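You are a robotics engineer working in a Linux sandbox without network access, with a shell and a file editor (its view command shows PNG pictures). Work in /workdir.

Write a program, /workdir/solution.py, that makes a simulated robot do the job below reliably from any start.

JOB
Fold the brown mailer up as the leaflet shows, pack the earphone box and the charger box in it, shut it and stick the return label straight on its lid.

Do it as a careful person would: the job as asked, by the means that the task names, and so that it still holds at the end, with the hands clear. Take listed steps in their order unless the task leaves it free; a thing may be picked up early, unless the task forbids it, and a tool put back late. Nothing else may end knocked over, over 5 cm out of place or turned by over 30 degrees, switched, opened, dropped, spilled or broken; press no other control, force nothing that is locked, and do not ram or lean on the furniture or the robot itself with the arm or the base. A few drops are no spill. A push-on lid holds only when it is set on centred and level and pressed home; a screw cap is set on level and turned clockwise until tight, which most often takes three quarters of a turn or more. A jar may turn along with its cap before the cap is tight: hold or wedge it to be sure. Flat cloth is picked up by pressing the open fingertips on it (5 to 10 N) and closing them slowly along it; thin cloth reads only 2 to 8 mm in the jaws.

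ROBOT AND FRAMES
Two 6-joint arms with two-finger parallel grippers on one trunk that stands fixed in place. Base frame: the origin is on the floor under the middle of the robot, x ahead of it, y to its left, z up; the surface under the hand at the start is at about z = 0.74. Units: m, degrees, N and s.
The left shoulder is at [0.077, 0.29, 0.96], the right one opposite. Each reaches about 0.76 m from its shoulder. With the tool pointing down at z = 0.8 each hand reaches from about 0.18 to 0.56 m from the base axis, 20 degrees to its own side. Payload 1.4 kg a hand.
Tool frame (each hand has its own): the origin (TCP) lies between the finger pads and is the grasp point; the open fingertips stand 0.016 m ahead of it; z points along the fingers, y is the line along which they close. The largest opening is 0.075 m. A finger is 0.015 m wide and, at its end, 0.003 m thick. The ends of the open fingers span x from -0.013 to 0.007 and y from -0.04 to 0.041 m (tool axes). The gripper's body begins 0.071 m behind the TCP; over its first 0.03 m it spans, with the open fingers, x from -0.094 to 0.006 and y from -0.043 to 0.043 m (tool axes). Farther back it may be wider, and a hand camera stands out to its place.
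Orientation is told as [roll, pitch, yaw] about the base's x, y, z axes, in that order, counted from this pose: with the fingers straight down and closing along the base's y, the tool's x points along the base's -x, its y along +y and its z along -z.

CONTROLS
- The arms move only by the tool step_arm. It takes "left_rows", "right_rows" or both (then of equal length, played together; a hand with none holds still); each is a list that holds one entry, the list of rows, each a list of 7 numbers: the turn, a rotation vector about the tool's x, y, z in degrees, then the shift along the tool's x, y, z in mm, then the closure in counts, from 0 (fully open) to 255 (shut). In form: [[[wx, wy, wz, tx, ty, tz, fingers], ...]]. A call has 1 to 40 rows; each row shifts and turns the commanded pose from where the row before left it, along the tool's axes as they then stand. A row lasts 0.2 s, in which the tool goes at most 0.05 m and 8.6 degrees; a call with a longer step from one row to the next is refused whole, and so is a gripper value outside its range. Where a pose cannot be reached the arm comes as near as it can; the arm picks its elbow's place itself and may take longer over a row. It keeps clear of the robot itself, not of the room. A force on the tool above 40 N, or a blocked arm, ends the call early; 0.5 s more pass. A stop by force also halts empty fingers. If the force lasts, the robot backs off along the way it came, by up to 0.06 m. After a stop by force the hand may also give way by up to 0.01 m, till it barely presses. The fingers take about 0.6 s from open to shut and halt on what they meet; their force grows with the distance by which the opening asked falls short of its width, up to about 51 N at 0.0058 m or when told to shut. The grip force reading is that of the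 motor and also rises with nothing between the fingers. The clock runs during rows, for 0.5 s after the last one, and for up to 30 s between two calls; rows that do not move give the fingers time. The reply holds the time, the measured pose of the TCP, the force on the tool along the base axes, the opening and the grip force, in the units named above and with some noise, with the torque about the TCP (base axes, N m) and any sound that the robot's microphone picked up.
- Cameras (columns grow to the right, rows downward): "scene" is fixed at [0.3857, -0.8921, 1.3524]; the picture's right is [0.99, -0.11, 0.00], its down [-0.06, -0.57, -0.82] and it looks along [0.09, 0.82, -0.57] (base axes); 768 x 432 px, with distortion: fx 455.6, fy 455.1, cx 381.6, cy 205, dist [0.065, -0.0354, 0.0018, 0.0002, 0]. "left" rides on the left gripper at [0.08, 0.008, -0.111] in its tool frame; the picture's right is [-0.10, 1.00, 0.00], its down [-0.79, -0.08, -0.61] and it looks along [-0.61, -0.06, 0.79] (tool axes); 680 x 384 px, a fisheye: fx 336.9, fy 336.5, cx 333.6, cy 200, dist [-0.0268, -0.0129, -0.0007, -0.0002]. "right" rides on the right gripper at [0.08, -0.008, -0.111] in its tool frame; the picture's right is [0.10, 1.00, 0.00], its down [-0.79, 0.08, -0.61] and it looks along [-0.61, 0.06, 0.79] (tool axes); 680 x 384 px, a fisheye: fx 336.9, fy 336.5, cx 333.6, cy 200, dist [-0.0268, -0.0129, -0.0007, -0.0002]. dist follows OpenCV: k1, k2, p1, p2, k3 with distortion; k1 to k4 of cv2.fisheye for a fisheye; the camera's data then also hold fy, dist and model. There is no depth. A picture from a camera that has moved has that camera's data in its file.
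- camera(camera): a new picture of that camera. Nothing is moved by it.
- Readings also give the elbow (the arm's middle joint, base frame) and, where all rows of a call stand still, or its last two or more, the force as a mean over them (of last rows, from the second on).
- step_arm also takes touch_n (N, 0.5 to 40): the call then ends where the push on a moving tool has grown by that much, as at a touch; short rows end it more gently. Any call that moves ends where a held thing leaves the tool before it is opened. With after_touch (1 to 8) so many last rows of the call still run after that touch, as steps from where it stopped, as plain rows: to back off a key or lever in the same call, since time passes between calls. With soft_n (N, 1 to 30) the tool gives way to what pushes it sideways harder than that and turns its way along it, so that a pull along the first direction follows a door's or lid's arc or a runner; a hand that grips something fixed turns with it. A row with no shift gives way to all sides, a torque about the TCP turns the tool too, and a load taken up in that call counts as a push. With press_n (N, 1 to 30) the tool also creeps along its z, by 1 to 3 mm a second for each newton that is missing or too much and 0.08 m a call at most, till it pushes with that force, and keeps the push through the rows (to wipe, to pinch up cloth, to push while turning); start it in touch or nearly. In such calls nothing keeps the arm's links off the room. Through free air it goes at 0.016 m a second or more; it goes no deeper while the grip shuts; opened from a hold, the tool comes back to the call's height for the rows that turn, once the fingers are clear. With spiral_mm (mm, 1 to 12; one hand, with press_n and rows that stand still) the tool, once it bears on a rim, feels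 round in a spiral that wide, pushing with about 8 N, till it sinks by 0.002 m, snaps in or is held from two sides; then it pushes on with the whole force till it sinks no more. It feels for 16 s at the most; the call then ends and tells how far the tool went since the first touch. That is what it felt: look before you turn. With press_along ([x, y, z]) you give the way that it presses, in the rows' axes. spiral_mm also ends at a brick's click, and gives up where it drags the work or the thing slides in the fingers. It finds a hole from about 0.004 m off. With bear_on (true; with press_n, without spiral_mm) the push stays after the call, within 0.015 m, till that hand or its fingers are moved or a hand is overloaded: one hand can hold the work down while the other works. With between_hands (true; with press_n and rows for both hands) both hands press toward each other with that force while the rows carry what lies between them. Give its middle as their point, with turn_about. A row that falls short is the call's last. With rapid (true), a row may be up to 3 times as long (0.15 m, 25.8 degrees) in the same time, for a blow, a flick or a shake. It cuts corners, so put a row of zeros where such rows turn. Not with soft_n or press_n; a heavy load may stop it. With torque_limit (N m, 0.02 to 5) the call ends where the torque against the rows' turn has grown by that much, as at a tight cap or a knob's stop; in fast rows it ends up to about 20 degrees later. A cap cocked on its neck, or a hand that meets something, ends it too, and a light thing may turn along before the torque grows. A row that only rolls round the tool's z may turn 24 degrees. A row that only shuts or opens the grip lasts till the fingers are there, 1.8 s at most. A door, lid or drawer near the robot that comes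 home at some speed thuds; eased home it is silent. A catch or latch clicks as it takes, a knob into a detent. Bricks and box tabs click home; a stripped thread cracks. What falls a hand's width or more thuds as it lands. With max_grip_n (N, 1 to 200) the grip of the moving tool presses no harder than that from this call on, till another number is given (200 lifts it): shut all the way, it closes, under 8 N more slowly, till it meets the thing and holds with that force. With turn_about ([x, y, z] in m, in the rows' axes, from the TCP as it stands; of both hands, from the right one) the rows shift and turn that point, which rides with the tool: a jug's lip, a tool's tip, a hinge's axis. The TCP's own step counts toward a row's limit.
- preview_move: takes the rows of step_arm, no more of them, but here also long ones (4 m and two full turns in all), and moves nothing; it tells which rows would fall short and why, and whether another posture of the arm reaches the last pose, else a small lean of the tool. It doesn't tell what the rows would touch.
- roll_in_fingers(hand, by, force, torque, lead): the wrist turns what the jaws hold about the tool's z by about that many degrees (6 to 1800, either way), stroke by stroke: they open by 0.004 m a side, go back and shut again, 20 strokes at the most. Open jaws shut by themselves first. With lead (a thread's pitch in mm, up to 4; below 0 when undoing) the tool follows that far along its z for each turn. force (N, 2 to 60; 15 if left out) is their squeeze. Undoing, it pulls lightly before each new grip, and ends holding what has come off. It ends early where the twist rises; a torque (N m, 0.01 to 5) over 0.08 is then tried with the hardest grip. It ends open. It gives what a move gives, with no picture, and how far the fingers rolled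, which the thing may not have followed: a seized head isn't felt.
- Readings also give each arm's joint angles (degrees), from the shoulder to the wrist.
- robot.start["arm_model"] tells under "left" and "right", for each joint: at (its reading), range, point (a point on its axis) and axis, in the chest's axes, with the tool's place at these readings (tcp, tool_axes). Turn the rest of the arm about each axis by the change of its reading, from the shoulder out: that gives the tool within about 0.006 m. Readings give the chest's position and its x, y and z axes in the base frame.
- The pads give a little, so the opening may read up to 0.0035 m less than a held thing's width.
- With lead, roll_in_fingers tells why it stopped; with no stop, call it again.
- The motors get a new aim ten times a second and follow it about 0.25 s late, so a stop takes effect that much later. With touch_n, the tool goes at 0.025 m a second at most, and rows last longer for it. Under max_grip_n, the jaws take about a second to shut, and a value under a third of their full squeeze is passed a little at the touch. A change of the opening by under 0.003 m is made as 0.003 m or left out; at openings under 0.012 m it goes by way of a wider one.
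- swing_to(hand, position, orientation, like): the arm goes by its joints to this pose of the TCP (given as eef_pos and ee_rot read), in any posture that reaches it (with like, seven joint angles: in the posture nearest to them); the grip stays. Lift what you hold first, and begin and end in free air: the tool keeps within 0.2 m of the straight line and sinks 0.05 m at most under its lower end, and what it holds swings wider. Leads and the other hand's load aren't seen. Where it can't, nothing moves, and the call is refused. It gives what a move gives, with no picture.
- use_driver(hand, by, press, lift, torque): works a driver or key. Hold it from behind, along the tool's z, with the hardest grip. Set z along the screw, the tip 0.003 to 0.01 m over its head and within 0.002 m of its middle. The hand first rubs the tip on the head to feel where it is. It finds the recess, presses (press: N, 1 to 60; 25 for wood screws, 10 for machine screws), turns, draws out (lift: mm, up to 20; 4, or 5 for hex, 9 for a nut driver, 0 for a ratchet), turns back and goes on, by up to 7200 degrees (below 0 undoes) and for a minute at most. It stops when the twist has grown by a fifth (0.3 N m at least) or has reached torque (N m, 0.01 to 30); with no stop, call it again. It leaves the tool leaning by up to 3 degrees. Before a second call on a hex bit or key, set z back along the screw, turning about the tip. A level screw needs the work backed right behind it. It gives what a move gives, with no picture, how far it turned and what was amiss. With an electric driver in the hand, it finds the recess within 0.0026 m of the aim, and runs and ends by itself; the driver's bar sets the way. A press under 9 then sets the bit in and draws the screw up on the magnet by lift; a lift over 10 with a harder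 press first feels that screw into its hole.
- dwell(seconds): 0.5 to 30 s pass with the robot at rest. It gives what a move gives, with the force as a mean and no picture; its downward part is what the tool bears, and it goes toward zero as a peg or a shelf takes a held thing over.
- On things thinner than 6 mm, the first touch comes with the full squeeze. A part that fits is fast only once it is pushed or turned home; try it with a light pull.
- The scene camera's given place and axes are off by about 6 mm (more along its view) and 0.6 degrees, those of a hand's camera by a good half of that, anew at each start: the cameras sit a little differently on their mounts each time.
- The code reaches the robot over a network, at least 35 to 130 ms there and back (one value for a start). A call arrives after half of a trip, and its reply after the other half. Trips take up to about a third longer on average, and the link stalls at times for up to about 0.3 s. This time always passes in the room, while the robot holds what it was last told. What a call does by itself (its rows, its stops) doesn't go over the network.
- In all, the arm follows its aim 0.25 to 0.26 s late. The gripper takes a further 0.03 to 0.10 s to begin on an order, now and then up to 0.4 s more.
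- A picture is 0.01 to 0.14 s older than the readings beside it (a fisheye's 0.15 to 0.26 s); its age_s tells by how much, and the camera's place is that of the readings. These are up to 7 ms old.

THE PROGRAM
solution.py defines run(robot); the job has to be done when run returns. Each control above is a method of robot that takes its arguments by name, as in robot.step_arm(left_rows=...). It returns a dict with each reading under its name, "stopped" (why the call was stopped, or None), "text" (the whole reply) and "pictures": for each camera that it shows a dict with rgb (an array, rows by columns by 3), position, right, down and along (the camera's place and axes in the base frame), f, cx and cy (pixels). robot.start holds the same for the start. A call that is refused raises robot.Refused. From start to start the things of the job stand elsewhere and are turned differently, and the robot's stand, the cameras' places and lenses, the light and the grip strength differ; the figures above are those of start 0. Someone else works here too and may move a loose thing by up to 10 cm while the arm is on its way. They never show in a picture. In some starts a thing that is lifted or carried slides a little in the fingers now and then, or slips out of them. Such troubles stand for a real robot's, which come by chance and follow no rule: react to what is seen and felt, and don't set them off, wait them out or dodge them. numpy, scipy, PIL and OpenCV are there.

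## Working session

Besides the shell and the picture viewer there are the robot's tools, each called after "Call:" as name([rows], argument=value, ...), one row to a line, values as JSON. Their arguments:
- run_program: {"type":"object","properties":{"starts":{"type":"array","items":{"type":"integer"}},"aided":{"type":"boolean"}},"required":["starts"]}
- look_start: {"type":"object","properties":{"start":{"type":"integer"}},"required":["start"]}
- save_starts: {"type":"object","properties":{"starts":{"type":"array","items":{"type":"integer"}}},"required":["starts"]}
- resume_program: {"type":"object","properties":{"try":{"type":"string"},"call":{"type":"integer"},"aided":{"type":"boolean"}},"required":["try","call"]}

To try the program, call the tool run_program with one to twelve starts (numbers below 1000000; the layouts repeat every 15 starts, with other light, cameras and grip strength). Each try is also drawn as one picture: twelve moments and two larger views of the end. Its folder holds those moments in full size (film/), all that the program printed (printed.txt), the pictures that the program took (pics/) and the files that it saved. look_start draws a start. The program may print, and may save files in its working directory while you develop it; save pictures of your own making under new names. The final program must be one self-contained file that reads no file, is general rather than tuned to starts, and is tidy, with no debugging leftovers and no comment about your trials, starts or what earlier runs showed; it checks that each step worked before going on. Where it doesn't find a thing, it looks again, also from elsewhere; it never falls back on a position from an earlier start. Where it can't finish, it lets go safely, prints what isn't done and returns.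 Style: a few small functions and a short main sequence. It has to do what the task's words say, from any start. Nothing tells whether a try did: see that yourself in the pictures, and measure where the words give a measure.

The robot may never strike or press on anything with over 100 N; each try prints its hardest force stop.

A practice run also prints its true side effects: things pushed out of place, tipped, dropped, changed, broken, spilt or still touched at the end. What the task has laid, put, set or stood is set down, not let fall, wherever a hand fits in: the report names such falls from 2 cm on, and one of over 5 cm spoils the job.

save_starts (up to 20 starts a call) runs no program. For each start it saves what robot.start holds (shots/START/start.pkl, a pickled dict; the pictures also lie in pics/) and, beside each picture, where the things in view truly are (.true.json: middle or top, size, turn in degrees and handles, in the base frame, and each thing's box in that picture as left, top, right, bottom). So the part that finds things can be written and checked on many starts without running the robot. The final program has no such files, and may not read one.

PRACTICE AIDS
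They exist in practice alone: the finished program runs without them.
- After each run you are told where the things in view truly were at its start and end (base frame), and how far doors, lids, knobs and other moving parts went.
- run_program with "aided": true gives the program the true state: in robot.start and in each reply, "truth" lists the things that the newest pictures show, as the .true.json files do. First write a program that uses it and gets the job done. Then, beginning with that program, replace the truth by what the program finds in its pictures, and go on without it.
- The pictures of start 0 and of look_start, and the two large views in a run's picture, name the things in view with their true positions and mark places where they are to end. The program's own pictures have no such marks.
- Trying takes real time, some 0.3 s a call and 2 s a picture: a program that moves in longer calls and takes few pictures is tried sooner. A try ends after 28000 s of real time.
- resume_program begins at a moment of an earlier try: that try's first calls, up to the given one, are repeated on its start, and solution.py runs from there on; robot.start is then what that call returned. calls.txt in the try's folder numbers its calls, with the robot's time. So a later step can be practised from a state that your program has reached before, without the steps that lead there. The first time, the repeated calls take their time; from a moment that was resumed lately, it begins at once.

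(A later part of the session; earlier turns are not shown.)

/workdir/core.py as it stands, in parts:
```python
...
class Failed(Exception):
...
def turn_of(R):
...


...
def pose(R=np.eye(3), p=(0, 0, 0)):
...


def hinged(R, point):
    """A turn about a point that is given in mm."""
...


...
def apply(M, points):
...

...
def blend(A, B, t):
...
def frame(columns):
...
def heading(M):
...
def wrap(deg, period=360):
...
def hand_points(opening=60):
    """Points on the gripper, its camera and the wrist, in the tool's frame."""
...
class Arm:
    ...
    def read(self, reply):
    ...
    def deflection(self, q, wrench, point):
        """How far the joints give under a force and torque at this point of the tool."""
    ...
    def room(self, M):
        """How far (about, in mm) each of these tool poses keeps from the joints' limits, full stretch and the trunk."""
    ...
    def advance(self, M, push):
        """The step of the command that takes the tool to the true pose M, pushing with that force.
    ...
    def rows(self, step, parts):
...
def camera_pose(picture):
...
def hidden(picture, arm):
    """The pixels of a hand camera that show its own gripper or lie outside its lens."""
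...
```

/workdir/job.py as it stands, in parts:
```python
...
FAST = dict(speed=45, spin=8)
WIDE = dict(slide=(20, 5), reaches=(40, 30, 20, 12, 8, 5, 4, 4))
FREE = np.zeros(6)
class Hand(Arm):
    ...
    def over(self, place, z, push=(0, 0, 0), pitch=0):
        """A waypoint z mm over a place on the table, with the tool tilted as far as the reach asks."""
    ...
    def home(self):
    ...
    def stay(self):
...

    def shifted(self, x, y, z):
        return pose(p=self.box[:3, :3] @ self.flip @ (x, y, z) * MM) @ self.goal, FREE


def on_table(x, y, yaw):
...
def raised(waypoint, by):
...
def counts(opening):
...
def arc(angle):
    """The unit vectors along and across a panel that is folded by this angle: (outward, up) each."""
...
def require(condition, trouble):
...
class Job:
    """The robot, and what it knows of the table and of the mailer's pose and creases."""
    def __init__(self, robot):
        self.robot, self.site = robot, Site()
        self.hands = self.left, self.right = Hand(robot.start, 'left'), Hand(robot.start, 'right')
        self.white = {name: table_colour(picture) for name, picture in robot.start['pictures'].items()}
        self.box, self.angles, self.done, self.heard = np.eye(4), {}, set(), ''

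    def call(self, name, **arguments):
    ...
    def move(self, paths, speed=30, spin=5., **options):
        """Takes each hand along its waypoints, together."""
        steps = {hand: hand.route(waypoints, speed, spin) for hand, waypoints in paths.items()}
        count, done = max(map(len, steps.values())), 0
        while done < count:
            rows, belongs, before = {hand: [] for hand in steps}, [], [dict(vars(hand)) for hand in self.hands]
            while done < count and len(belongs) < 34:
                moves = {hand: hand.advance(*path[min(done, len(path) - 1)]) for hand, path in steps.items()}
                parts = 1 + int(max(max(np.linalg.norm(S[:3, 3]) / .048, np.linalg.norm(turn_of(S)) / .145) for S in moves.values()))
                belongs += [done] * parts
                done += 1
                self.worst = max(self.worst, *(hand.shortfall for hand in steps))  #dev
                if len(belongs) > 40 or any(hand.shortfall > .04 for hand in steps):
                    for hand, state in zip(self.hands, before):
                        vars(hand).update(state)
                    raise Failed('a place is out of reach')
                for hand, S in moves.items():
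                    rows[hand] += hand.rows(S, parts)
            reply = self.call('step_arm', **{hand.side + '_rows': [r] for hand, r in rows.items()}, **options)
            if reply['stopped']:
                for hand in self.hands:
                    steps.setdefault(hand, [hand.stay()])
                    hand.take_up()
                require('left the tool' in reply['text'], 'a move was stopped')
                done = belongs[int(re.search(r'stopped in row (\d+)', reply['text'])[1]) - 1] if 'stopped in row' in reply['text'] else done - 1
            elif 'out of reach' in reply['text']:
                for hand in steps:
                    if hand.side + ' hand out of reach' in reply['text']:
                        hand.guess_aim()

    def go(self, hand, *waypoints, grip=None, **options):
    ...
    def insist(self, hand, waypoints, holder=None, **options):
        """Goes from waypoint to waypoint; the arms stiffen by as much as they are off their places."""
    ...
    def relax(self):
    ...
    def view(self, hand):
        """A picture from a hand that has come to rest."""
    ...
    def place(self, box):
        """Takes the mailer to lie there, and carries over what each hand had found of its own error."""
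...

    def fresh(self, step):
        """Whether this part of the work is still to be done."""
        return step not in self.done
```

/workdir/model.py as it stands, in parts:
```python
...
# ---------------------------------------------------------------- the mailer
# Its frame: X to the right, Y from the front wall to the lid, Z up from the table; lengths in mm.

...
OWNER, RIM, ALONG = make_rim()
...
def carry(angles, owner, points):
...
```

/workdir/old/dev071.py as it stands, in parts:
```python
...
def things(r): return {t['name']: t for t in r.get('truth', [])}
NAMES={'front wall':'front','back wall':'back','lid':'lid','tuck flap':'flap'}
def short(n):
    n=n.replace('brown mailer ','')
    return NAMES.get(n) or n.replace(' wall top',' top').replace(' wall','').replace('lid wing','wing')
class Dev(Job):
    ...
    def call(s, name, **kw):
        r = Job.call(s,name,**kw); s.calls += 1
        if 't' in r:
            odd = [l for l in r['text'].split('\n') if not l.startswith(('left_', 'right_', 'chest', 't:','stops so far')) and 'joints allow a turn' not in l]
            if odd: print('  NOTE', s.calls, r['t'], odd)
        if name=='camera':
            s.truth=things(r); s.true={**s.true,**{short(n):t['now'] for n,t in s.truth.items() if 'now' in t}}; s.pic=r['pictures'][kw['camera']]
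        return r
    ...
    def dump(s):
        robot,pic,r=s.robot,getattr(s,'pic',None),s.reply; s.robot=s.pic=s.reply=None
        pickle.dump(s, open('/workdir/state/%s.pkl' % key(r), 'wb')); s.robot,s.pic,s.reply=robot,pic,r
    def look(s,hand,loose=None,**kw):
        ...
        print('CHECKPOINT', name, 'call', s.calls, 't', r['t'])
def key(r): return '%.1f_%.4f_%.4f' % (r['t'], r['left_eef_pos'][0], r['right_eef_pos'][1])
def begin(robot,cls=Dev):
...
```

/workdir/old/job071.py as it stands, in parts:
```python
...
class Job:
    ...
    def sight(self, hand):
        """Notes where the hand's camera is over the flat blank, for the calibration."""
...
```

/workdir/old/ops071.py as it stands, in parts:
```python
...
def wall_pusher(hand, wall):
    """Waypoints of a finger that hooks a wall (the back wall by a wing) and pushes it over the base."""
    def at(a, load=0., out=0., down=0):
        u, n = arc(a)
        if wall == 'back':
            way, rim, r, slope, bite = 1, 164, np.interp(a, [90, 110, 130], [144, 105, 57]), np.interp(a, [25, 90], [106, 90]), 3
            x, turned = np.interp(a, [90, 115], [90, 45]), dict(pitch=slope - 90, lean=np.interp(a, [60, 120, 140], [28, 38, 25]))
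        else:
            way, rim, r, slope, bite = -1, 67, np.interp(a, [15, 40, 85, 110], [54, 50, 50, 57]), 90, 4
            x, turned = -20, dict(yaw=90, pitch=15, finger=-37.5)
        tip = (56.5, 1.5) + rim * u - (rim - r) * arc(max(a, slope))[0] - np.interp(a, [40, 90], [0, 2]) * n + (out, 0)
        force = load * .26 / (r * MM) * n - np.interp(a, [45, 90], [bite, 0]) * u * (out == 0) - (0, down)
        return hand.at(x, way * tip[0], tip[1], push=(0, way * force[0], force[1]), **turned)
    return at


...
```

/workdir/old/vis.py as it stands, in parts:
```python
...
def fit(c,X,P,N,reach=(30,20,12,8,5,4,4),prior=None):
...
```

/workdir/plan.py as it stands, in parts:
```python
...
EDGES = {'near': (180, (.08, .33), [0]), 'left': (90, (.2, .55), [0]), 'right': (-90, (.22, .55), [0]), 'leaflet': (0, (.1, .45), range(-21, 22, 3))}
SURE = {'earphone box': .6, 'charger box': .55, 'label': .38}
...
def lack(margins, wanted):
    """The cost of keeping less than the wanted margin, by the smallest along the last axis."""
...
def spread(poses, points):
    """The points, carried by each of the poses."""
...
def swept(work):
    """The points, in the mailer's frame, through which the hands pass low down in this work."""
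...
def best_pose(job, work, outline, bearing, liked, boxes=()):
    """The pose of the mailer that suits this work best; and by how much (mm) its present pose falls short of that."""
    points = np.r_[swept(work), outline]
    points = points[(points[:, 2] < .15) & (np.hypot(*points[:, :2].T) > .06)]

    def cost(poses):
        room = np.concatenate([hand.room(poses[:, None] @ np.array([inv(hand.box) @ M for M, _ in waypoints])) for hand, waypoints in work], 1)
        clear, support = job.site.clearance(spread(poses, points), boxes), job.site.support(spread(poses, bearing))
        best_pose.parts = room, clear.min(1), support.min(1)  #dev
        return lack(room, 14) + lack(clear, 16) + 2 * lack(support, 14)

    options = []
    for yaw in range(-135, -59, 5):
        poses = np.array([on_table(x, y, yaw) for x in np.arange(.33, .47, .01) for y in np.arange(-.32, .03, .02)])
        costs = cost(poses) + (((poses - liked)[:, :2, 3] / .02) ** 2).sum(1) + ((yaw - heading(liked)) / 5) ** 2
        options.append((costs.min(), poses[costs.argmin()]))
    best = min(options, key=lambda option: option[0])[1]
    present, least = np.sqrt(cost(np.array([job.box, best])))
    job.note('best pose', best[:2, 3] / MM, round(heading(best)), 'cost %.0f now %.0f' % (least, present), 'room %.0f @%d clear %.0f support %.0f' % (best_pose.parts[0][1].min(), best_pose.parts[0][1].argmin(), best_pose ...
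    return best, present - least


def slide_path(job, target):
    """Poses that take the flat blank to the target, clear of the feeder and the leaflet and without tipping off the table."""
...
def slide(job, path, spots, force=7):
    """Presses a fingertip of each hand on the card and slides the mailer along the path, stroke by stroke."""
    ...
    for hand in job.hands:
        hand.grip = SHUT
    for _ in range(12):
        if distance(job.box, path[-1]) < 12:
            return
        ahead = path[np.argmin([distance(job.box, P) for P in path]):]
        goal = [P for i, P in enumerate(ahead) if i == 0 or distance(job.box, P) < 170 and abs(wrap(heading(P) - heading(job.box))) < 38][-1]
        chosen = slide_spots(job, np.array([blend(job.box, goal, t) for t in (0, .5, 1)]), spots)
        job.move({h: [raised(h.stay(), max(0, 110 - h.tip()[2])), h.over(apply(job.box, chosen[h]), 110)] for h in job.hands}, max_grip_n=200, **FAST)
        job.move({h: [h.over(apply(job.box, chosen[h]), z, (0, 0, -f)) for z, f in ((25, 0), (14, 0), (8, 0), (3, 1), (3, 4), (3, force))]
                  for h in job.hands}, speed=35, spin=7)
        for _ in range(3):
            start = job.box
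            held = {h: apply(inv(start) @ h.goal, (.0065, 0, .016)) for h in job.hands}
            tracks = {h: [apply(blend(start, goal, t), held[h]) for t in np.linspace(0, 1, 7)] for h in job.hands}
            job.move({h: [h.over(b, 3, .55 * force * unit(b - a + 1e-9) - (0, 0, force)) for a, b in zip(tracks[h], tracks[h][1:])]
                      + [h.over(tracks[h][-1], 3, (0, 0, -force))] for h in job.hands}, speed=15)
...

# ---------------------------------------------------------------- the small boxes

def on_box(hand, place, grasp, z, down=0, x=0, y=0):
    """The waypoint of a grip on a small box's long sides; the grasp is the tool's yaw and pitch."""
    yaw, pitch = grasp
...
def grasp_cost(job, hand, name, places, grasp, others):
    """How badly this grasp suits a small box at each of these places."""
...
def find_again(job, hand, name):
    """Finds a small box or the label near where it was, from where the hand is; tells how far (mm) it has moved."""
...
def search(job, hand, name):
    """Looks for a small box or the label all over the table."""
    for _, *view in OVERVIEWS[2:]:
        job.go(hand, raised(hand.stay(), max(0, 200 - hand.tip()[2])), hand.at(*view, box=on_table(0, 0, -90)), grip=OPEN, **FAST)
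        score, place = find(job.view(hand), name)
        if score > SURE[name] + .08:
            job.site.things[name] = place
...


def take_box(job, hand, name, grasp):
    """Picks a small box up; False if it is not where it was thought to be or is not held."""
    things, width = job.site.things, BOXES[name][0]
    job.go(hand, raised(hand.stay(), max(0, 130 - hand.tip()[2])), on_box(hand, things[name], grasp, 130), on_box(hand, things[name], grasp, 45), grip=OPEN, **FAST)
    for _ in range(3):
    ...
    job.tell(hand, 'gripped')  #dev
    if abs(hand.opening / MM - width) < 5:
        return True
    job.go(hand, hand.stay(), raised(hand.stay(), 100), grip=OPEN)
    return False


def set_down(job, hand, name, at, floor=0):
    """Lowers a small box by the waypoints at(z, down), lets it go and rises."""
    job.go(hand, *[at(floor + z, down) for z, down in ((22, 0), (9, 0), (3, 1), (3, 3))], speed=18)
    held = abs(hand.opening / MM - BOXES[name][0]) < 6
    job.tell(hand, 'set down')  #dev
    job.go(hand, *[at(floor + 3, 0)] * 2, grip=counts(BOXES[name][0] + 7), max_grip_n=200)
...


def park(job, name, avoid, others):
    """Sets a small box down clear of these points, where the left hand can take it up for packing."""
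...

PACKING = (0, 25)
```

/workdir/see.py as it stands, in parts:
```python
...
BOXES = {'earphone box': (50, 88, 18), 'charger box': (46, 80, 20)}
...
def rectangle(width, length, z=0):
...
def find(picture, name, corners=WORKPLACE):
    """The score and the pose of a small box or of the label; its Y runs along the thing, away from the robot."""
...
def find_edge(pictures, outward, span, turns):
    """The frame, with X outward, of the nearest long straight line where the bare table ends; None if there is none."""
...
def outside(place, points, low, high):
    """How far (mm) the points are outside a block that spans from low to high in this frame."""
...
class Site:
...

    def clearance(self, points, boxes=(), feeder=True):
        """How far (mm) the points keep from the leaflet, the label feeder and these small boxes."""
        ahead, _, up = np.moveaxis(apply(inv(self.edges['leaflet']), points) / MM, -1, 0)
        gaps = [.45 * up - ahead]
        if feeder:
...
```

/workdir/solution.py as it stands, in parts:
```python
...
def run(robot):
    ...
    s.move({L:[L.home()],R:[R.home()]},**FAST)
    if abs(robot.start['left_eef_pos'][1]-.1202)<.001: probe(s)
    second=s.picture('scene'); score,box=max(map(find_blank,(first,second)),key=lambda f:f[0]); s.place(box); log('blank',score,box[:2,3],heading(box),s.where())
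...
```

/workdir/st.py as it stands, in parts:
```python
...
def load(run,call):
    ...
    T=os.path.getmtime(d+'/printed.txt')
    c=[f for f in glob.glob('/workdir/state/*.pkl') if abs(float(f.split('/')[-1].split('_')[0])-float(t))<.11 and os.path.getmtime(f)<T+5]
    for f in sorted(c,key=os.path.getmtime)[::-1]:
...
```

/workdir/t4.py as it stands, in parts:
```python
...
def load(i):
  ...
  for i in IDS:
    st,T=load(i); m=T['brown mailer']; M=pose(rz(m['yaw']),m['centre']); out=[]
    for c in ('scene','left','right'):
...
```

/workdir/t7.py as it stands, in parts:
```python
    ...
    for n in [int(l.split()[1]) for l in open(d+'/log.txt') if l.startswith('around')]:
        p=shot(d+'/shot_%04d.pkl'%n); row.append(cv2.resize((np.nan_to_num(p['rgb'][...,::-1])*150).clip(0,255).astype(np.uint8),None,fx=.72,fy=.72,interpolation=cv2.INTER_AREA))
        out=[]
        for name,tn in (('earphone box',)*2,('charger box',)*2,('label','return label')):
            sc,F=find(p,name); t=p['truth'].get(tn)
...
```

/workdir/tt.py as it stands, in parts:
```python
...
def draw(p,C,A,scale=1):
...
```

```bash
cd /workdir; cat runs/058_start8/printed.txt | grep -v "^ear \|^edge\|IK SHORT" | cut -c1-165 | sed -n 4,88p
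```

```text
bite     152 r tip [ 93.9 218.6  19.4] goal [ 90.  220.8  23.5] F [0.2 5.6 0.5] op 0.0
sunk 13 0.0 [ 0.1 -1.9 13.9]
  ANG  154 ([0.36, -0.195, 0.741], -91.0, 0) back=142 front=80 Lback ear=-11 Lfront ear=-32 lid=2 Rback ear=-11
sunk 16 2.5842957820038337 [ 1.7 -2.9 17.8]
  ANG  156  back=146 Lback ear=-19 Rback ear=-19
over     156 r tip [47.3 -0.6 37.7] goal [45.   8.7 32.6] F [ 2.9  1.6 17.8] op 0.0
held     156 l tip [214.2  -5.8  -6.2] goal [206.5   2.5   3. ] F [ 0.7 -0.5 25.2] op 74.5
  ANG  159  Rfront ear=-31
look 163 right True 209 0.53 moved [ 2.2 10.6  2. ] box [ 363.6 -188.5] -90.1 back 77(146?) lid 1(2?) front 82(80?) right front ear -32(-31)
  ANG  166 ([0.36, -0.195, 0.742], -91.0, 0) Lback ear=-7 Rback ear=-7
CHECKPOINT walls call 167 t 204.7
  ANG  170  back=68 Rback ear=158
  ANG  172  Rback ear=80
  ANG  175  Rfront ear=172
  ANG  177  Rfront ear=89
look 180 right True 251 0.70 moved [-0.8 -2.   0.3] box [ 364.1 -188.7] -89.8 back 67(68?) front 81(79?) right back ear 82(80) right front ear 84(89)
  ANG  181  
look 184 right True 188 0.56 moved [-1.1 -0.7 -0.3] box [ 364.4 -189.1] -89.9 
look 189 left True 153 0.53 moved [ 3.3 -3.1  0.5] box [ 365. -190.] -90.5 back 68(68?) front 82(79?)
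  ANG  192  back=52 Lback ear=142
  ANG  194 ([0.36, -0.195, 0.741], -91.0, 0) Lback ear=73
  ANG  197  back=56 front=84 Lfront ear=162
  ANG  199  Lfront ear=83
look 202 left True 84 0.30 moved [-0.7 -1.6  0.4] box [ 365.7 -190.2] -90.4 back 65(56?) front 84(84?) left back ear 84(72) left front ear 85(83)
  ANG  203  
CHECKPOINT ears call 204 t 268.0
look 209 right True 124 0.67 moved [-0.6  2.3 -0.3] box [ 365.3 -190.6] -90.6 back 55(56) front 87(84)
pinch    211 r tip [ 49.6 -57.8  36.3] goal [ 50.  -58.1  36. ] F [1.4 0.9 2.3] op 2.0
  ANG free 215 ([0.355, -0.195, 0.741], -91.0, 0) back=58 front=90
CHECKPOINT front call 216 t 286.8
look 219 right True 214 0.76 moved [2.7 4.8 1.2] box [ 364.3 -189.5] -91.1 back 58(58) front 89(90)
pinch    221 r tip [ 74.3  70.6 136.8] goal [ 77.   70.4 134.9] F [1.3 1.7 1. ] op 2.0
  ANG lid 223 ([0.35, -0.184, 0.741], -92.0, 0) back=82
CHECKPOINT lid call 224 t 293.9
look 228 left True 129 0.60 moved [-6.9  3.6 -1.9] box [ 363.4 -187.3] -91.6 
  ANG tilt 231 ([0.361, -0.192, 0.773], -94.0, 17) back=68
hook     232 l tip [216.7  -3.5  14.1] goal [214.   -6.   15.8] F [ 1.1 -0.1  1.6] op 0.0
landed   233 l tip [215.5  -5.6  12.7] goal [214.   -6.   15.8] F [ 3.2 -1.6  1.1] op 0.0
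  ANG  234 ([0.363, -0.195, 0.742], -92.0, 0) back=84 Linner=3 Louter=4 Ltop=3
half     235 l tip [163.5  -0.2  97.5] goal [169.7  -6.4  86.4] F [ 1.8 -0.1 -1.1] op 0.0
         235 r tip [ 86.2  80.3 134.9] goal [ 78.6  72.  134.8] F [ 3.5  0.6 10.8] op 2.0
  ANG  236  back=82 Lback ear=75 Linner=10 Louter=38 Ltop=15 lid=5
up       237 l tip [ 76.3  -7.5 117.3] goal [ 80.9  -6.1 114.9] F [ 1.8 -0.2  0.7] op 63.2
  ANG  238  front=88 Lback ear=89 Lfront ear=89 Linner=6 Louter=87 Ltop=11
span     239 l tip [91.3 -8.7 55. ] goal [95.1 -6.1 54.8] F [ 2.9 -1.1  2.2] op 63.2
  ANG  240  Linner=11 Louter=90 Ltop=40
CHECKPOINT over call 242 t 311.2
astride  243 l tip [91.6 -8.  53.4] goal [95. -6. 55.] F [ 2.6 -0.6  1.8] op 63.2
  ANG  244 ([0.363, -0.194, 0.741], -92.0, 0) Ltop=62 lid=7
astride  245 l tip [88.4 -7.6 53.2] goal [95. -6. 54.] F [ 2.6 -0.1  2.1] op 63.2
  ANG  246  back=88 Ltop=80
astride  247 l tip [84.7 -7.1 48.7] goal [95. -6. 50.] F [ 3.9 -0.8  1.7] op 58.5
  ANG  248  Linner=9 Ltop=98
astride  249 l tip [84.7 -6.5 46.6] goal [95. -6. 42.] F [ 2.7 -1.2  2.4] op 50.7
  ANG  250  Linner=16 Ltop=100
astride  251 l tip [87.2 -4.3 41. ] goal [95. -6. 36.] F [-0.6  0.5  0.9] op 38.1
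  ANG  252  Linner=32
astride  253 l tip [86.1 -3.6 36.7] goal [95. -6. 30.] F [-1.  -0.1  3.7] op 27.2
  ANG  254  Linner=51
astride  255 l tip [85.2 -3.3 36.5] goal [95. -6. 28.] F [-0.6 -0.2  5.6] op 18.0
  ANG  256  Linner=75 Ltop=89
squeeze  257 l tip [83.8 -3.1 36.5] goal [95. -6. 28.] F [-0.1 -0.6  4.4] op 16.7
  ANG  258  Linner=80 Ltop=86
  ANG  261  Linner=70 Louter=89
CHECKPOINT side1 call 262 t 323.7
```

```bash
cd /workdir; cp ops.py old/ops073.py; cp dev.py old/dev073.py
cat > ops.py <<'EOF'
from plan import *

# ---------------------------------------------------------------- front wall, back wall and ears
HOLDS = {'left': (205, 35, 26), 'right': (150, 30, 14)}
PRIES = {'back': ((111, 120.5), 1, 64), 'front': ((45, -123), -1, 66.5)}
EARS = {'front': ((-55, 75, 28, -16), (-25, 75, 28, -22), (-6, 75, 28, -26), (20, 75, 35, -24), (50, 75, 44, -16),
                  (80, 60, 44, 16), (105, 60, 44, 18), (130, 60, 42, 24), (158, 60, 35, 24)),
        'back': ((-40, -20, -10, 48), (-10, -20, -10, 48), (20, -30, -10, 48), (50, -40, -8, 42),
                 (80, -45, -5, 40), (105, -45, 0, 40), (130, -45, 6, 40), (158, -45, 8, 40))}


def on_side(hand, z, force=0):
    """The waypoint of both open fingertips on the blank's flat side."""
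    x, pitch, _ = HOLDS[hand.side]
    return hand.at(x, 0, z, 90, pitch, push=(0, 0, -force))


def hold(job, hand):
    """Presses the blank to the table, unless the hand does so already."""
    if not hand.push.any():
        job.sight(hand, on_side(hand, 90), grip=OPEN)
        job.go(hand, *[on_side(hand, z, f) for z, f in ((25, 0), (14, 0), (9, 0), (5, 0), (3, 1), (3, 2), (3, 4), (3, HOLDS[hand.side][2]))], speed=20)


def let_go(job, hand, rise=70):
    job.go(hand, hand.shifted(0, 0, 0), hand.shifted(0, 0, rise))


def prying(hand, wall, z=0, angle=0, down=0, twist=0, wide=False):
    """The waypoint of a hand with one fingertip in a wall's crease and the other at its cut edge."""
    edge, side, width = PRIES[wall]
    way, span = np.array([0, side, 0]), 75 if wide else width
    return hand.at(*((*edge, 3 + z) - way * (span - 4 * wide)), yaw=90, lean=-side * angle, finger=-side * span / 2,
                   push=(0, 0, -down), twist=np.cross(way, (0, 0, twist)))


def pry(job, wall):
    """Grips a flat wall between its crease and its edge and tips the hand over, till the wall stays clear of the table."""
    hand, width = job.right, PRIES[wall][2]
    hold(job, job.left)
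    for dip in (2.5, 3.5, 2):
        def at(z=0, angle=0, **how):
            return prying(hand, wall, z, angle - dip, **how)

        job.sight(hand, at(105, wide=True), at(45, wide=True), grip=OPEN)
        job.go(hand, at(12, wide=True))
        job.look(hand, reaches=(8, 5, 4, 4))
        job.go(hand, *[at(z, down=f, twist=t, wide=True) for z, f, t in ((6, 0, 0), (2, 0, 0), (0, 2, -.07), (0, 4, -.2))])
        job.go(hand, *[at(down=4, twist=-.2)] * 2, grip=counts(width), max_grip_n=200)
        job.go(hand, at(down=29, twist=-.2))
        job.go(hand, *[at(down=29, twist=-.2)] * 2, grip=SHUT, max_grip_n=12)
        job.tell(hand, 'edge', PRIES[wall][1] * hand.opening * 500)  #dev
        if hand.opening / MM < width - 5.5:
            job.go(hand, at(), at(), at(40), grip=OPEN)
            continue
        job.go(hand, *[at(0, a, down=np.interp(a, [10, 35], [29, 18]), twist=.33 * min(1, a / 15)) for a in range(5, 51, 5)], spin=6)
        job.tell(hand, 'top', PRIES[wall][1] * hand.opening * 500)  #dev
        job.go(hand, *[at(0, a, down=18, twist=.33 * (a - 28) / 25) for a in range(48, 27, -5)], spin=6)
        job.go(hand, at(0, 28, down=9), grip=counts(width + 5))
        job.go(hand, at(0, 28), at(60, 23))
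        job.angles[wall] = 12
        job.sight(hand, hand.at(130, 0, 110, 90, 20, 0), loose={wall: 8})
        if job.angles[wall] > 9:
            return
    raise Failed(f'the {wall} wall does not come up')


def on_wall(hand, wall, angle, load=0., out=0., down=0):
    """The waypoint of a finger that hooks a wall (the back wall by a wing) and pushes it over the base."""
    u, n = arc(angle)
    if wall == 'back':
        way, rim, r, slope, bite = 1, 164, np.interp(angle, [90, 110, 130], [144, 105, 57]), np.interp(angle, [25, 90], [106, 90]), 3
        x, turned = np.interp(angle, [90, 115], [90, 45]), dict(pitch=slope - 90, lean=np.interp(angle, [60, 120, 140], [28, 38, 25]))
    else:
        way, rim, r, slope, bite = -1, 67, np.interp(angle, [15, 40, 85, 110], [54, 50, 50, 57]), 90, 4
        x, turned = -20, dict(yaw=90, pitch=15, finger=-37.5)
    y, z = (56.5, 1.5) + rim * u - (rim - r) * arc(max(angle, slope))[0] - np.interp(angle, [40, 90], [0, 2]) * n + (out, 0)
    force = load * .26 / (r * MM) * n - np.interp(angle, [45, 90], [bite, 0]) * u * (out == 0) - (0, down)
    return hand.at(x, way * y, z, push=(0, way * force[0], force[1]), **turned)


def fold_wall(job, wall, gap, beyond):
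    """Pushes a wall far over the base, so that it stands about upright when it has sprung back."""
    def at(angle, load=0., **how):
        return on_wall(hand, wall, angle, load, **how)

    hand, first, last, rest = job.right, job.angles[wall], 146, 81
    job.go(hand, raised(at(first, out=gap), 35), at(first, out=gap), at(first, out=gap / 2), at(first), at(first), speed=25, max_grip_n=200)
    job.tell(hand, 'bite', -37.5 * (hand.grip == OPEN))  #dev
    job.go(hand, *[at(a, min(1, (a - first) / (14 + .6 * first))) for a in np.arange(first + 4, last, 6)], at(last, 1), *[at(last, 1, down=10)] * 2, speed=20)
    level = hand.tip()[2]
    for down in range(13, 32, 3):
        sunk = level - hand.tip()[2] - .3 * (down - 13)
        if sunk > beyond:
            break
        job.go(hand, *[at(last + sunk + 3, 1, down=down)] * 2)
    job.tell(hand, 'over %d %.1f' % (down, sunk), -37.5 * (hand.grip == OPEN)); job.ang('', ('left',))  #dev
    job.go(hand, *[at(a, min(1, (a - rest) / 20), out=.1) for a in np.linspace(last, rest, 8)], at(rest, out=12), raised(at(rest, out=12), 60), speed=25)
    job.angles.update({wall: rest, **{f'{side} {wall} ear': -30 if wall == 'front' else -8 for side in HOLDS}})


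def fold_front(job):
    hand = job.right
    hold(job, job.left)
    job.sight(hand, hand.at(40, -90, 110, 90, 15), loose={'front': 4}, grip=OPEN)
    fold_wall(job, 'front', 7, 6.5)
    job.sight(hand, hand.at(120, -20, 130, 70, 20), loose={'front': 10, 'right front ear': 15, 'left front ear': 15})
    require(job.angles['front'] > 68, 'the front wall does not stand')


def fold_back(job):
    hand = job.right
    hold(job, job.left)
    job.sight(hand, hand.at(120, 50, 130), hand.at(150, 160, 100, 0, 25, 20), loose={'back': 4}, grip=SHUT)
    job.go(hand, raised(on_wall(hand, 'back', job.angles['back'], out=10), 45), max_grip_n=200)
    job.look(hand, {'back': 4})
    fold_wall(job, 'back', 10, 2)
    job.sight(hand, hand.at(220, 80, 200, lean=20), hand.at(230, 0, 150, 75, 30), hand.at(190, 0, 100, 90, 30), loose={'back': 10, 'lid': 3, 'front': 4})
    require(job.angles['back'] > 62, 'the back wall does not stand')


def on_ear(hand, end, angle, force=0., out=0, up=0):
    """The waypoint of a fingertip that pushes an ear low down, where its wall is hardly loaded."""
    way, table, (u, n) = (1 if end == 'back' else -1), np.array(EARS[end]), arc(angle)
    x, y = 38 * u - 5 * n
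    turned = [np.interp(angle, table[:, 0], column) for column in table.T[1:]]
    return hand.at(90 + x + out, way * (58.5 - y), 10 + up, *turned, push=(force * n[0], -way * force * n[1], 0))


def fold_ears(job, side):
    """Sweeps both ears of a side far in, while the other hand holds the blank."""
    hand, holder = job.hands if side == 'left' else job.hands[::-1]
    hold(job, holder)
    if hand.push.any():
        let_go(job, hand)
    job.sight(hand, hand.at(190, 0, 100, 90, 30), loose={'back': 6, 'front': 4})
    for end in ('back', 'front'):
        def at(angle, force=0., **how):
            return on_ear(hand, end, angle, force, **how)

        first, aside = EARS[end][0][0], 40 * (end == 'back')
        job.go(hand, at(first, out=10 + aside, up=100), at(first, out=aside, up=40), at(first), grip=SHUT, speed=35, spin=7, max_grip_n=200)
        job.go(hand, *[at(a, np.interp(a, [-15, 15], [0, 2])) for a in np.linspace(first, 158, 15)], at(158, 2), spin=6)
        job.ang('ear', (hand.side,))  #dev
        job.go(hand, *[at(a, np.interp(a, [90, 158], [0, 1.8])) for a in (140, 120, 100, 80)], at(80, out=20, up=10), at(80, out=50, up=70), spin=7)
        job.angles[f'{side} {end} ear'] = 80
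    ears = {f'{side} {end} ear': 12 for end in EARS}
    job.angles['back'] -= 10
    job.sight(hand, hand.at(190, 0, 120, 90, 30), loose={'back': 10, 'front': 6, **ears})
    require(min(job.angles[name] for name in ears) > 55, f'a {side} ear does not stay in')


# ---------------------------------------------------------------- side walls

def on_front(hand, wall=90, up=0, down=0):
    """The waypoint of a pinch on the front wall from above."""
    box = hand.box @ pose(p=(0, 0, up * MM)) @ hinged(rx(90 - wall), (0, -56.5, 1.5))
    return hand.at(50, -56.5, 36, 90, 30, push=(0, 0, -down), box=box)


def square_front(job):
    """Pinches the front wall and sets it upright."""
    hand = job.right
    job.sight(hand, on_front(hand, 85, up=70), loose={'back': 8, 'front': 8}, grip=counts(44))
    wall = job.angles['front']
    job.go(hand, on_front(hand, wall, up=40), on_front(hand, wall), on_front(hand, wall), max_grip_n=200)
    job.go(hand, *[hand.stay()] * 4, grip=SHUT)
    job.go(hand, on_front(hand, wall, down=4), *[on_front(hand, 93, down=6)] * 2, on_front(hand))
    job.go(hand, on_front(hand), on_front(hand), on_front(hand, up=80), grip=counts(44))
    job.angles['front'] = 89


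def on_lid(hand, wall=90, out=0, down=0, upright=False):
    """The waypoint of a pinch on the lid from the side."""
    y, z = (56.5, 1.5) + 134 * arc(wall)[0]
    return hand.at(77 + out, y, z + .3 * out, 90, 52, push=(0, 0, -down), roll=0 if upright else wall - 90)


def take_lid(job, hand):
    """Pinches the lid and stands the back wall up by it."""
    job.sight(hand, hand.at(190, 20, 170, 90, 50), on_lid(hand, job.angles['back'], 75, upright=True), loose={'back': 8, 'front': 4}, grip=OPEN)
    wall = job.angles['back']
    job.go(hand, *[on_lid(hand, wall + 3, out, upright=True) for out in (65, 0)], max_grip_n=200)
    job.go(hand, *[on_lid(hand, a) for a in np.linspace((wall + 84) / 2, 84, 5)], grip=SHUT)
    job.tell(hand, 'pinch')  #dev
    require(hand.opening > MM, 'the lid is not held')
    job.angles['back'] = 84


def rising(hand, outer, bend, load=0., out=0, opening=0):
    """The waypoint of a finger that pushes on the inner wall, for these angles of the side's creases."""
    u, n = arc(outer + bend)
    x, z = (93.3, 1.5) + 70.4 * arc(outer)[0] + 67 * u - 22 * arc(max(outer + bend, 56))[0] - 1.5 * n + (out, 0)
    return hand.at(x, -6, z, 0, 35, 45, -3 - opening / 2, (load * n[0], 0, load * n[1]))


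def astride(hand, z, opening, lean=0, inward=0., down=0.):
    """The waypoint of a hand whose outer fingertip lies on the upright side wall."""
    return hand.at(95, -6, z, 0, 35, lean, opening / 2, (-inward, 0, -down))


def tilted(hand, waypoint, tilt, up):
    """The waypoint of a hand that holds the mailer, tilted about the hand's own side and lifted."""
    lifted = pose(p=(0, 0, up * MM)) @ hinged(ry(-hand.sign * tilt), (-hand.sign * 95, 0, 0))
    return hand.box @ lifted @ inv(hand.box) @ waypoint[0], FREE


def raise_side(job, hand, holder, pressed):
    """Lifts the mailer, sets its side down on a finger and pushes that side upright."""
    held, beside = holder.stay(), rising(hand, 9, 11, out=35)
    job.sight(hand, raised(beside, 90), loose={'back': 4}, grip=SHUT)
    job.move({hand: [rising(hand, 9, 11, out=35)], holder: [tilted(holder, held, 4, 52)]}, speed=15, spin=3, max_grip_n=200)
    job.ang('tilt', (hand.side,))  #dev
    job.go(hand, rising(hand, 9, 11, out=10), *[rising(hand, 9, 11)] * 2)
    job.move({hand: [rising(hand, 9, 11, f) for f in (0, 0, .5, 1, 1.5)], holder: [tilted(holder, held, t, 13 * t) for t in (3, 2, 1, 0)] + [pressed]})
    job.go(hand, *[rising(hand, a, 18, 2.2) for a in (15, 24, 33, 42)], speed=20)
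    job.tell(hand, 'half', -3); job.ang('', (hand.side,))  #dev
    job.go(hand, *[rising(hand, a, 18, f, opening=width) for a, f, width in (
        (46, 2.3, 25), (50, 2.3, 50), (55, 2.4, 64), (64, 2.4, 64), (73, 2.4, 64), (82, 2.4, 64), (90, 2.4, 64))], speed=20, grip=counts(64))
    job.go(hand, rising(hand, 91, 32, 3, opening=64), rising(hand, 91, 45, 3, opening=64), astride(hand, 55, 64, 45, 3, 1), speed=14)
    job.tell(hand, 'span', 32); job.ang('', (hand.side,))  #dev


def latch_side(job, hand):
    """Rolls the inner wall over the ears, squeezes the two layers together and drags the tabs down into their slots."""
    job.heard = ''
    for z, opening, lean, down in ((55, 64, 30, 2.5), (54, 64, 15, 2.5), (50, 58, 4, 2.5), (42, 50, 0, 2.5), (30, 42, 0, 2), (20, 36, 0, 1), (20, 26, 0, 0), (20, 16, 0, -1)):
        job.go(hand, *[astride(hand, z, opening, lean, 1.5 * (z > 25), down)] * 2, grip=counts(opening))
        if opening in (50, 26): job.tell(hand, 'astride', opening / 2); job.ang('', (hand.side,))  #dev
    job.go(hand, *[astride(hand, 22, 9, down=-1)] * 3, grip=SHUT, max_grip_n=200)
    job.tell(hand, 'squeeze', 5); job.ang('', (hand.side,))  #dev
    job.go(hand, *[astride(hand, 22, 9)] * 3, max_grip_n=9)
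    for down in (12, 16, 20, 23):
        if job.heard.count('click') < 2:
            job.go(hand, *[astride(hand, 20, 9, down=down)] * 2)
            job.tell(hand, 'press', 5); job.ang('', (hand.side,))  #dev
    job.go(hand, astride(hand, 20, 9))
    latched = job.heard.count('click') > 1
    angles = (90, 81, 99, 90, 90) if latched else (50, 32, 63, 88, 88)
    job.angles.update({f'{hand.side} {name}': a for name, a in zip(('outer', 'top', 'inner', 'front ear', 'back ear'), angles)})
    require(latched, f'the {hand.side} tabs have not clicked home')


def grip_side(job, hand):
    """Grips a finished side wall, unless the hand does so already."""
    if hand.grip != SHUT:
        job.sight(hand, hand.at(200, -6, 150, 0, 35, 30), astride(hand, 110, 24, 10), grip=counts(24))
        job.go(hand, astride(hand, 80, 24), astride(hand, 32, 24), astride(hand, 32, 24), speed=20)
        job.go(hand, *[astride(hand, 32, 9)] * 3, grip=SHUT, max_grip_n=200)
    require(5 < hand.opening / MM < 13, 'the side wall is not held')


def leave_side(job, hand):
    z = hand.tip(0, hand.goal)[2]
    job.go(hand, astride(hand, z, 24), astride(hand, z, 24), astride(hand, 110, 24, 10), hand.at(210, -6, 140, 0, 35, 30), grip=counts(24), max_grip_n=200)


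def fold_left_side(job):
    left, right = job.hands
    for hand in job.hands:
        if hand.push.any():
            let_go(job, hand, 100)
    job.go(left, left.home(), **FAST)
    target, gain = best_pose(job, side_work(job), job.outline(), BEARING[:4], job.box)
    if gain > 8:
        job.go(right, right.home(), **FAST)
        slide(job, np.array([blend(job.box, target, t) for t in np.linspace(0, 1, 9)]), SIDE_SPOTS)
        job.go(left, left.home(), **FAST)
    square_front(job)
    take_lid(job, right)
    raise_side(job, left, right, on_lid(right, 84, down=8))
    job.go(right, on_lid(right, 92, down=8))
    latch_side(job, left)
    job.angles['back'] = 89
    job.go(left, astride(left, 20, 16), astride(left, 32, 16), grip=counts(20), max_grip_n=200)
    job.go(left, *[astride(left, 32, 9)] * 3, grip=SHUT)
    job.go(right, on_lid(right, 86))
    job.go(right, on_lid(right, 86), on_lid(right, 86, 75, upright=True), right.at(220, 0, 130, 45, 35, 20), grip=counts(40))


def fold_right_side(job):
    left, right = job.hands
    grip_side(job, left)
    raise_side(job, right, left, astride(left, 32, 9, down=8))
    latch_side(job, right)
    job.angles.update(front=89, back=90)
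    leave_side(job, right)
    job.go(left, astride(left, 32, 9))


# ---------------------------------------------------------------- packing
SLOTS = {'charger box': -31, 'earphone box': 31}


def bring_round(job):
    """Carries the open mailer by its side wall to where it can be packed and shut."""
    left, right = job.hands
    grip_side(job, left)
    job.sight(right, right.at(210, -6, 140, 0, 35, 30), loose={'lid': 3})
    job.go(right, right.home(), **FAST)
    target, _ = best_pose(job, closing_work(job), job.outline(), BEARING[:4], on_table(.385, -.06, -98))
    clear_way(job, apply(target, job.outline()), False)
    held = inv(job.box) @ left.goal
    job.go(left, *[raised((box @ held, FREE), up) for box, up in ((job.box, 0), (job.box, 30), (target, 30), (target, 8), (target, 0))],
           speed=15, spin=3, max_grip_n=30)
    job.place(target)
    leave_side(job, left)
    job.sight(left, left.stay(), loose={'lid': 3})


def find_at(job, hand, name, height):
    """The score and the pose of a small box near the fingers whose underside is this many mm over the table."""
    picture, tip = job.view(hand), apply(hand.now, (0, 0, .016))[:2]
    return find({**picture, 'pose': pose(p=(0, 0, -height * MM)) @ picture['pose']}, name, (tip - .1, tip + .1))


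def pack(job, name):
    hand, things, x = job.left, job.site.things, SLOTS[name]
    others = [n for n in BOXES if n not in job.done]
    for _ in range(5):
        ends = np.array([things[name], things[name] @ pose(rz(180))])
        costs = grasp_cost(job, hand, name, ends, PACKING, others)
        things[name] = ends[costs.argmin()]
        job.note('pack', name, costs ** .5, things[name][:2, 3] / MM, round(heading(things[name])))  #dev
        if costs.min() > 100:
            park(job, name, apply(job.box, job.outline()), others)
        elif take_box(job, hand, name, PACKING):
            break
    require(job.carried, f'the {name} could not be taken')
    job.go(hand, *[on_box(hand, things[name], PACKING, z) for z in (15, 100)], on_box(hand, hand.box, PACKING, 100, 0, x, -5), speed=25)
    job.look(hand, {'lid': 3}, **WIDE)
    slot = hand.box @ pose(p=hand.flip @ (x, 0, 0) * MM)
    score, seen = find_at(job, hand, name, 97)
    slip = inv(hand.now @ inv(on_box(hand, np.eye(4), PACKING, 100)[0])) @ seen
    job.note('in hand', name, '%.2f' % score, slip[:3, 3] / MM, '%.1f' % wrap(heading(slip), 180), job.whereis(name), job.where())  #dev
    require(hand.opening > .03, f'the {name} has slipped out')
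    if score > SURE[name]:
        slot = slot @ pose(p=(0, np.clip(-slip[1, 3], -.02, .02), 0))
    require(set_down(job, hand, name, lambda z, down: on_box(hand, slot, PACKING, z, down), 3), f'the {name} has slipped out')
    score, seen = find_at(job, hand, name, 3)
    corners = apply(inv(hand.box) @ seen, rectangle(*BOXES[name][:2]) * MM) / MM
    job.note('packed', name, '%.2f' % score, corners[:, :2].ravel(), job.whereis(name), job.where())  #dev
    things[name] = seen
    require(score > .3 and (np.abs(corners[:, :2]) < (92, 62)).all(), f'the {name} does not lie in the mailer')
    job.done.add(name)


# ---------------------------------------------------------------- shutting

def fork(hand, x, y, z, push=(0, 0, 0), opening=55):
    """The waypoint of the front finger of a hand that reaches in from the side."""
    return hand.at(x, y, z, 90, 70, finger=-opening / 2, push=push)


def hold_lid(job, hand):
    """Pinches the upright lid from the side, unless the hand does so already."""
    if hand.grip != SHUT:
        job.sight(hand, hand.at(200, 20, 160, 60, 45), fork(hand, 160, 29, 130), loose={'lid': 3}, grip=counts(55))
        job.go(hand, fork(hand, 140, 29, 116), fork(hand, 58, 29, 116), max_grip_n=200)
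        job.go(hand, *[fork(hand, 58, 55, 116, opening=3)] * 4, grip=SHUT)
    require(hand.opening > MM, 'the lid is not held')


def on_flap(hand, angle, load=0., out=0):
    u, n = arc(angle)
    up, forward = 49 * u - 3 * n
    return fork(hand, 55 + out, 56.5 - forward + np.interp(angle, [30, 90], [4, 0]), 178.5 + up, (0, -load * (n[1] + .15), load * n[0]))


def fold_flap(job):
    holder, hand = job.hands
    hold_lid(job, holder)
    job.sight(hand, hand.at(220, 0, 180, 50, 45), fork(hand, 160, 20, 200), loose={'lid': 3}, grip=counts(55))
    job.go(hand, on_flap(hand, -25, out=70), on_flap(hand, -25), on_flap(hand, -5), max_grip_n=200)
    job.insist(hand, [on_flap(hand, a, np.interp(a, [0, 20], [1, 5])) for a in (5, 15, 25, 40, 55, 70, 85, 100, 113, 125, 134)], holder)
    job.ang('flap', ('right',))  #dev
    job.relax()
    job.move({hand: [on_flap(hand, a, f, out) for a, f, out in ((125, 2, 0), (110, 1, 0), (90, 0, 0), (65, 0, 0), (65, 0, 60))], holder: [holder.stay()]})
    job.angles['flap'] = 65
    job.sight(hand, fork(hand, 160, 40, 170), loose={'lid': 3, 'flap': 15})
    require(job.angles['flap'] > 48, 'the flap does not stay folded')


def on_wing(hand, angle, load=0., up=0):
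    u, n = arc(angle)
    x, forward = 42 * u - 3 * n
    return fork(hand, 86 + x, 56.5 - forward + np.interp(angle, [30, 90], [4, 0]), 116 + up, (load * n[0], -load * n[1], 0))


def fold_wing(job, hand, holder):
    """Sweeps a wing round and pinches it flat on the lid, so that it stands square when it has sprung back."""
    job.go(hand, on_wing(hand, -25, up=65), on_wing(hand, -25), on_wing(hand, -5), grip=counts(55), max_grip_n=200)
    job.insist(hand, [on_wing(hand, a, np.interp(a, [0, 20], [1, 4])) for a in (5, 15, 30, 45, 60, 75, 90, 105, 120, 132, 132)], holder)
    job.go(hand, *[fork(hand, 57, 36, 116, (-2, 2, 0), 30)] * 2, grip=counts(30))
    job.relax()
    hand.grip = SHUT
    job.move({hand: [fork(hand, 57, 53, 116, opening=6)] * 4, holder: [holder.stay()]})
    job.tell(hand, 'flat'); job.ang('flat', (hand.side,))  #dev
    require(4 < hand.opening / MM < 8, f'the {hand.side} wing is not folded flat')
    job.angles[hand.side + ' wing'] = 172


def fold_wings(job):
    left, right = job.hands
    hold_lid(job, left)
    job.sight(right, fork(right, 160, 40, 170), loose={'lid': 3, 'flap': 6}, grip=counts(55))
    fold_wing(job, right, left)
    job.go(left, fork(left, 58, 36, 116, opening=40), fork(left, 150, 36, 125, opening=40), grip=counts(40))
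    job.sight(left, fork(left, 160, 40, 170), loose={'lid': 3})
    fold_wing(job, left, right)
    for hand in (right, left):
        job.go(hand, *[fork(hand, 57, 36, 116, opening=30)] * 2, grip=counts(30), max_grip_n=200)
        job.go(hand, *[on_wing(hand, a) for a in (132, 120, 105, 90, 75)], fork(hand, 140, 15, 125), grip=counts(55), speed=12)
        job.angles[hand.side + ' wing'] = 100
    job.sight(left, left.at(200, 0, 160, 90, 45), loose={'lid': 3, 'flap': 10, 'left wing': 8, 'right wing': 8}, grip=OPEN)


def on_corner(hand, lid, flap, spare=0, down=0, up=0):
    """The waypoint and the opening of a hand with one fingertip on the flap and one on the lid, or spare mm short of it."""
    (u, n), (v, m) = arc(lid), arc(lid + flap)
    front = 110 * u + 36 * v - 1.5 * m
    height, span = front - 74 * u + 1.5 * n
    opening = np.hypot(height, span) + spare
    return hand.at(8, 56.5 - front[1], 68.5 + front[0] + up, 90, 20, finger=-opening / 2, push=(0, 0, -down),
                   roll=max(-6, np.degrees(np.arctan2(-height, span)))), opening


def on_top(hand, z, down=0):
    return hand.at(8, -5, z, 90, 20, push=(0, 0, -down))


def shut_lid(job):
    """Tips the lid over by its flap, pinches the flap in, leads it behind the front wall and presses the lid home."""
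    hand = job.right
    job.sight(hand, hand.at(150, 20, 200, 90, 50), hand.at(100, 20, 230, 90, 40), loose={'lid': 3, 'flap': 10}, grip=counts(62))
    job.go(hand, hand.at(30, 50, 240, 90, 20), max_grip_n=200)
    job.look(hand, {'lid': 3, 'flap': 5})
    start, rest = job.angles['lid'], job.angles['flap']
    job.go(hand, *[on_corner(hand, start, rest, 4, up=up)[0] for up in (35, 10, 3)])
    job.go(hand, *[on_corner(hand, max(start, a), rest + b, 15, f)[0]
                   for a, b, f in ((0, 0, 0), (4, 6, 2), (9, 14, 3), (14, 22, 4), (14, 22, 4), (20, 24, 3.5), (27, 24, 3))], speed=8)
    job.tell(hand, 'tip over', -31); job.ang('', ('left',))  #dev
    for lid, flap in ((30, 100), (32, 110), (35, 120), (45, 120), (55, 120), (61, 120), (67, 120)):
        waypoint, opening = on_corner(hand, lid, flap, down=3.3)
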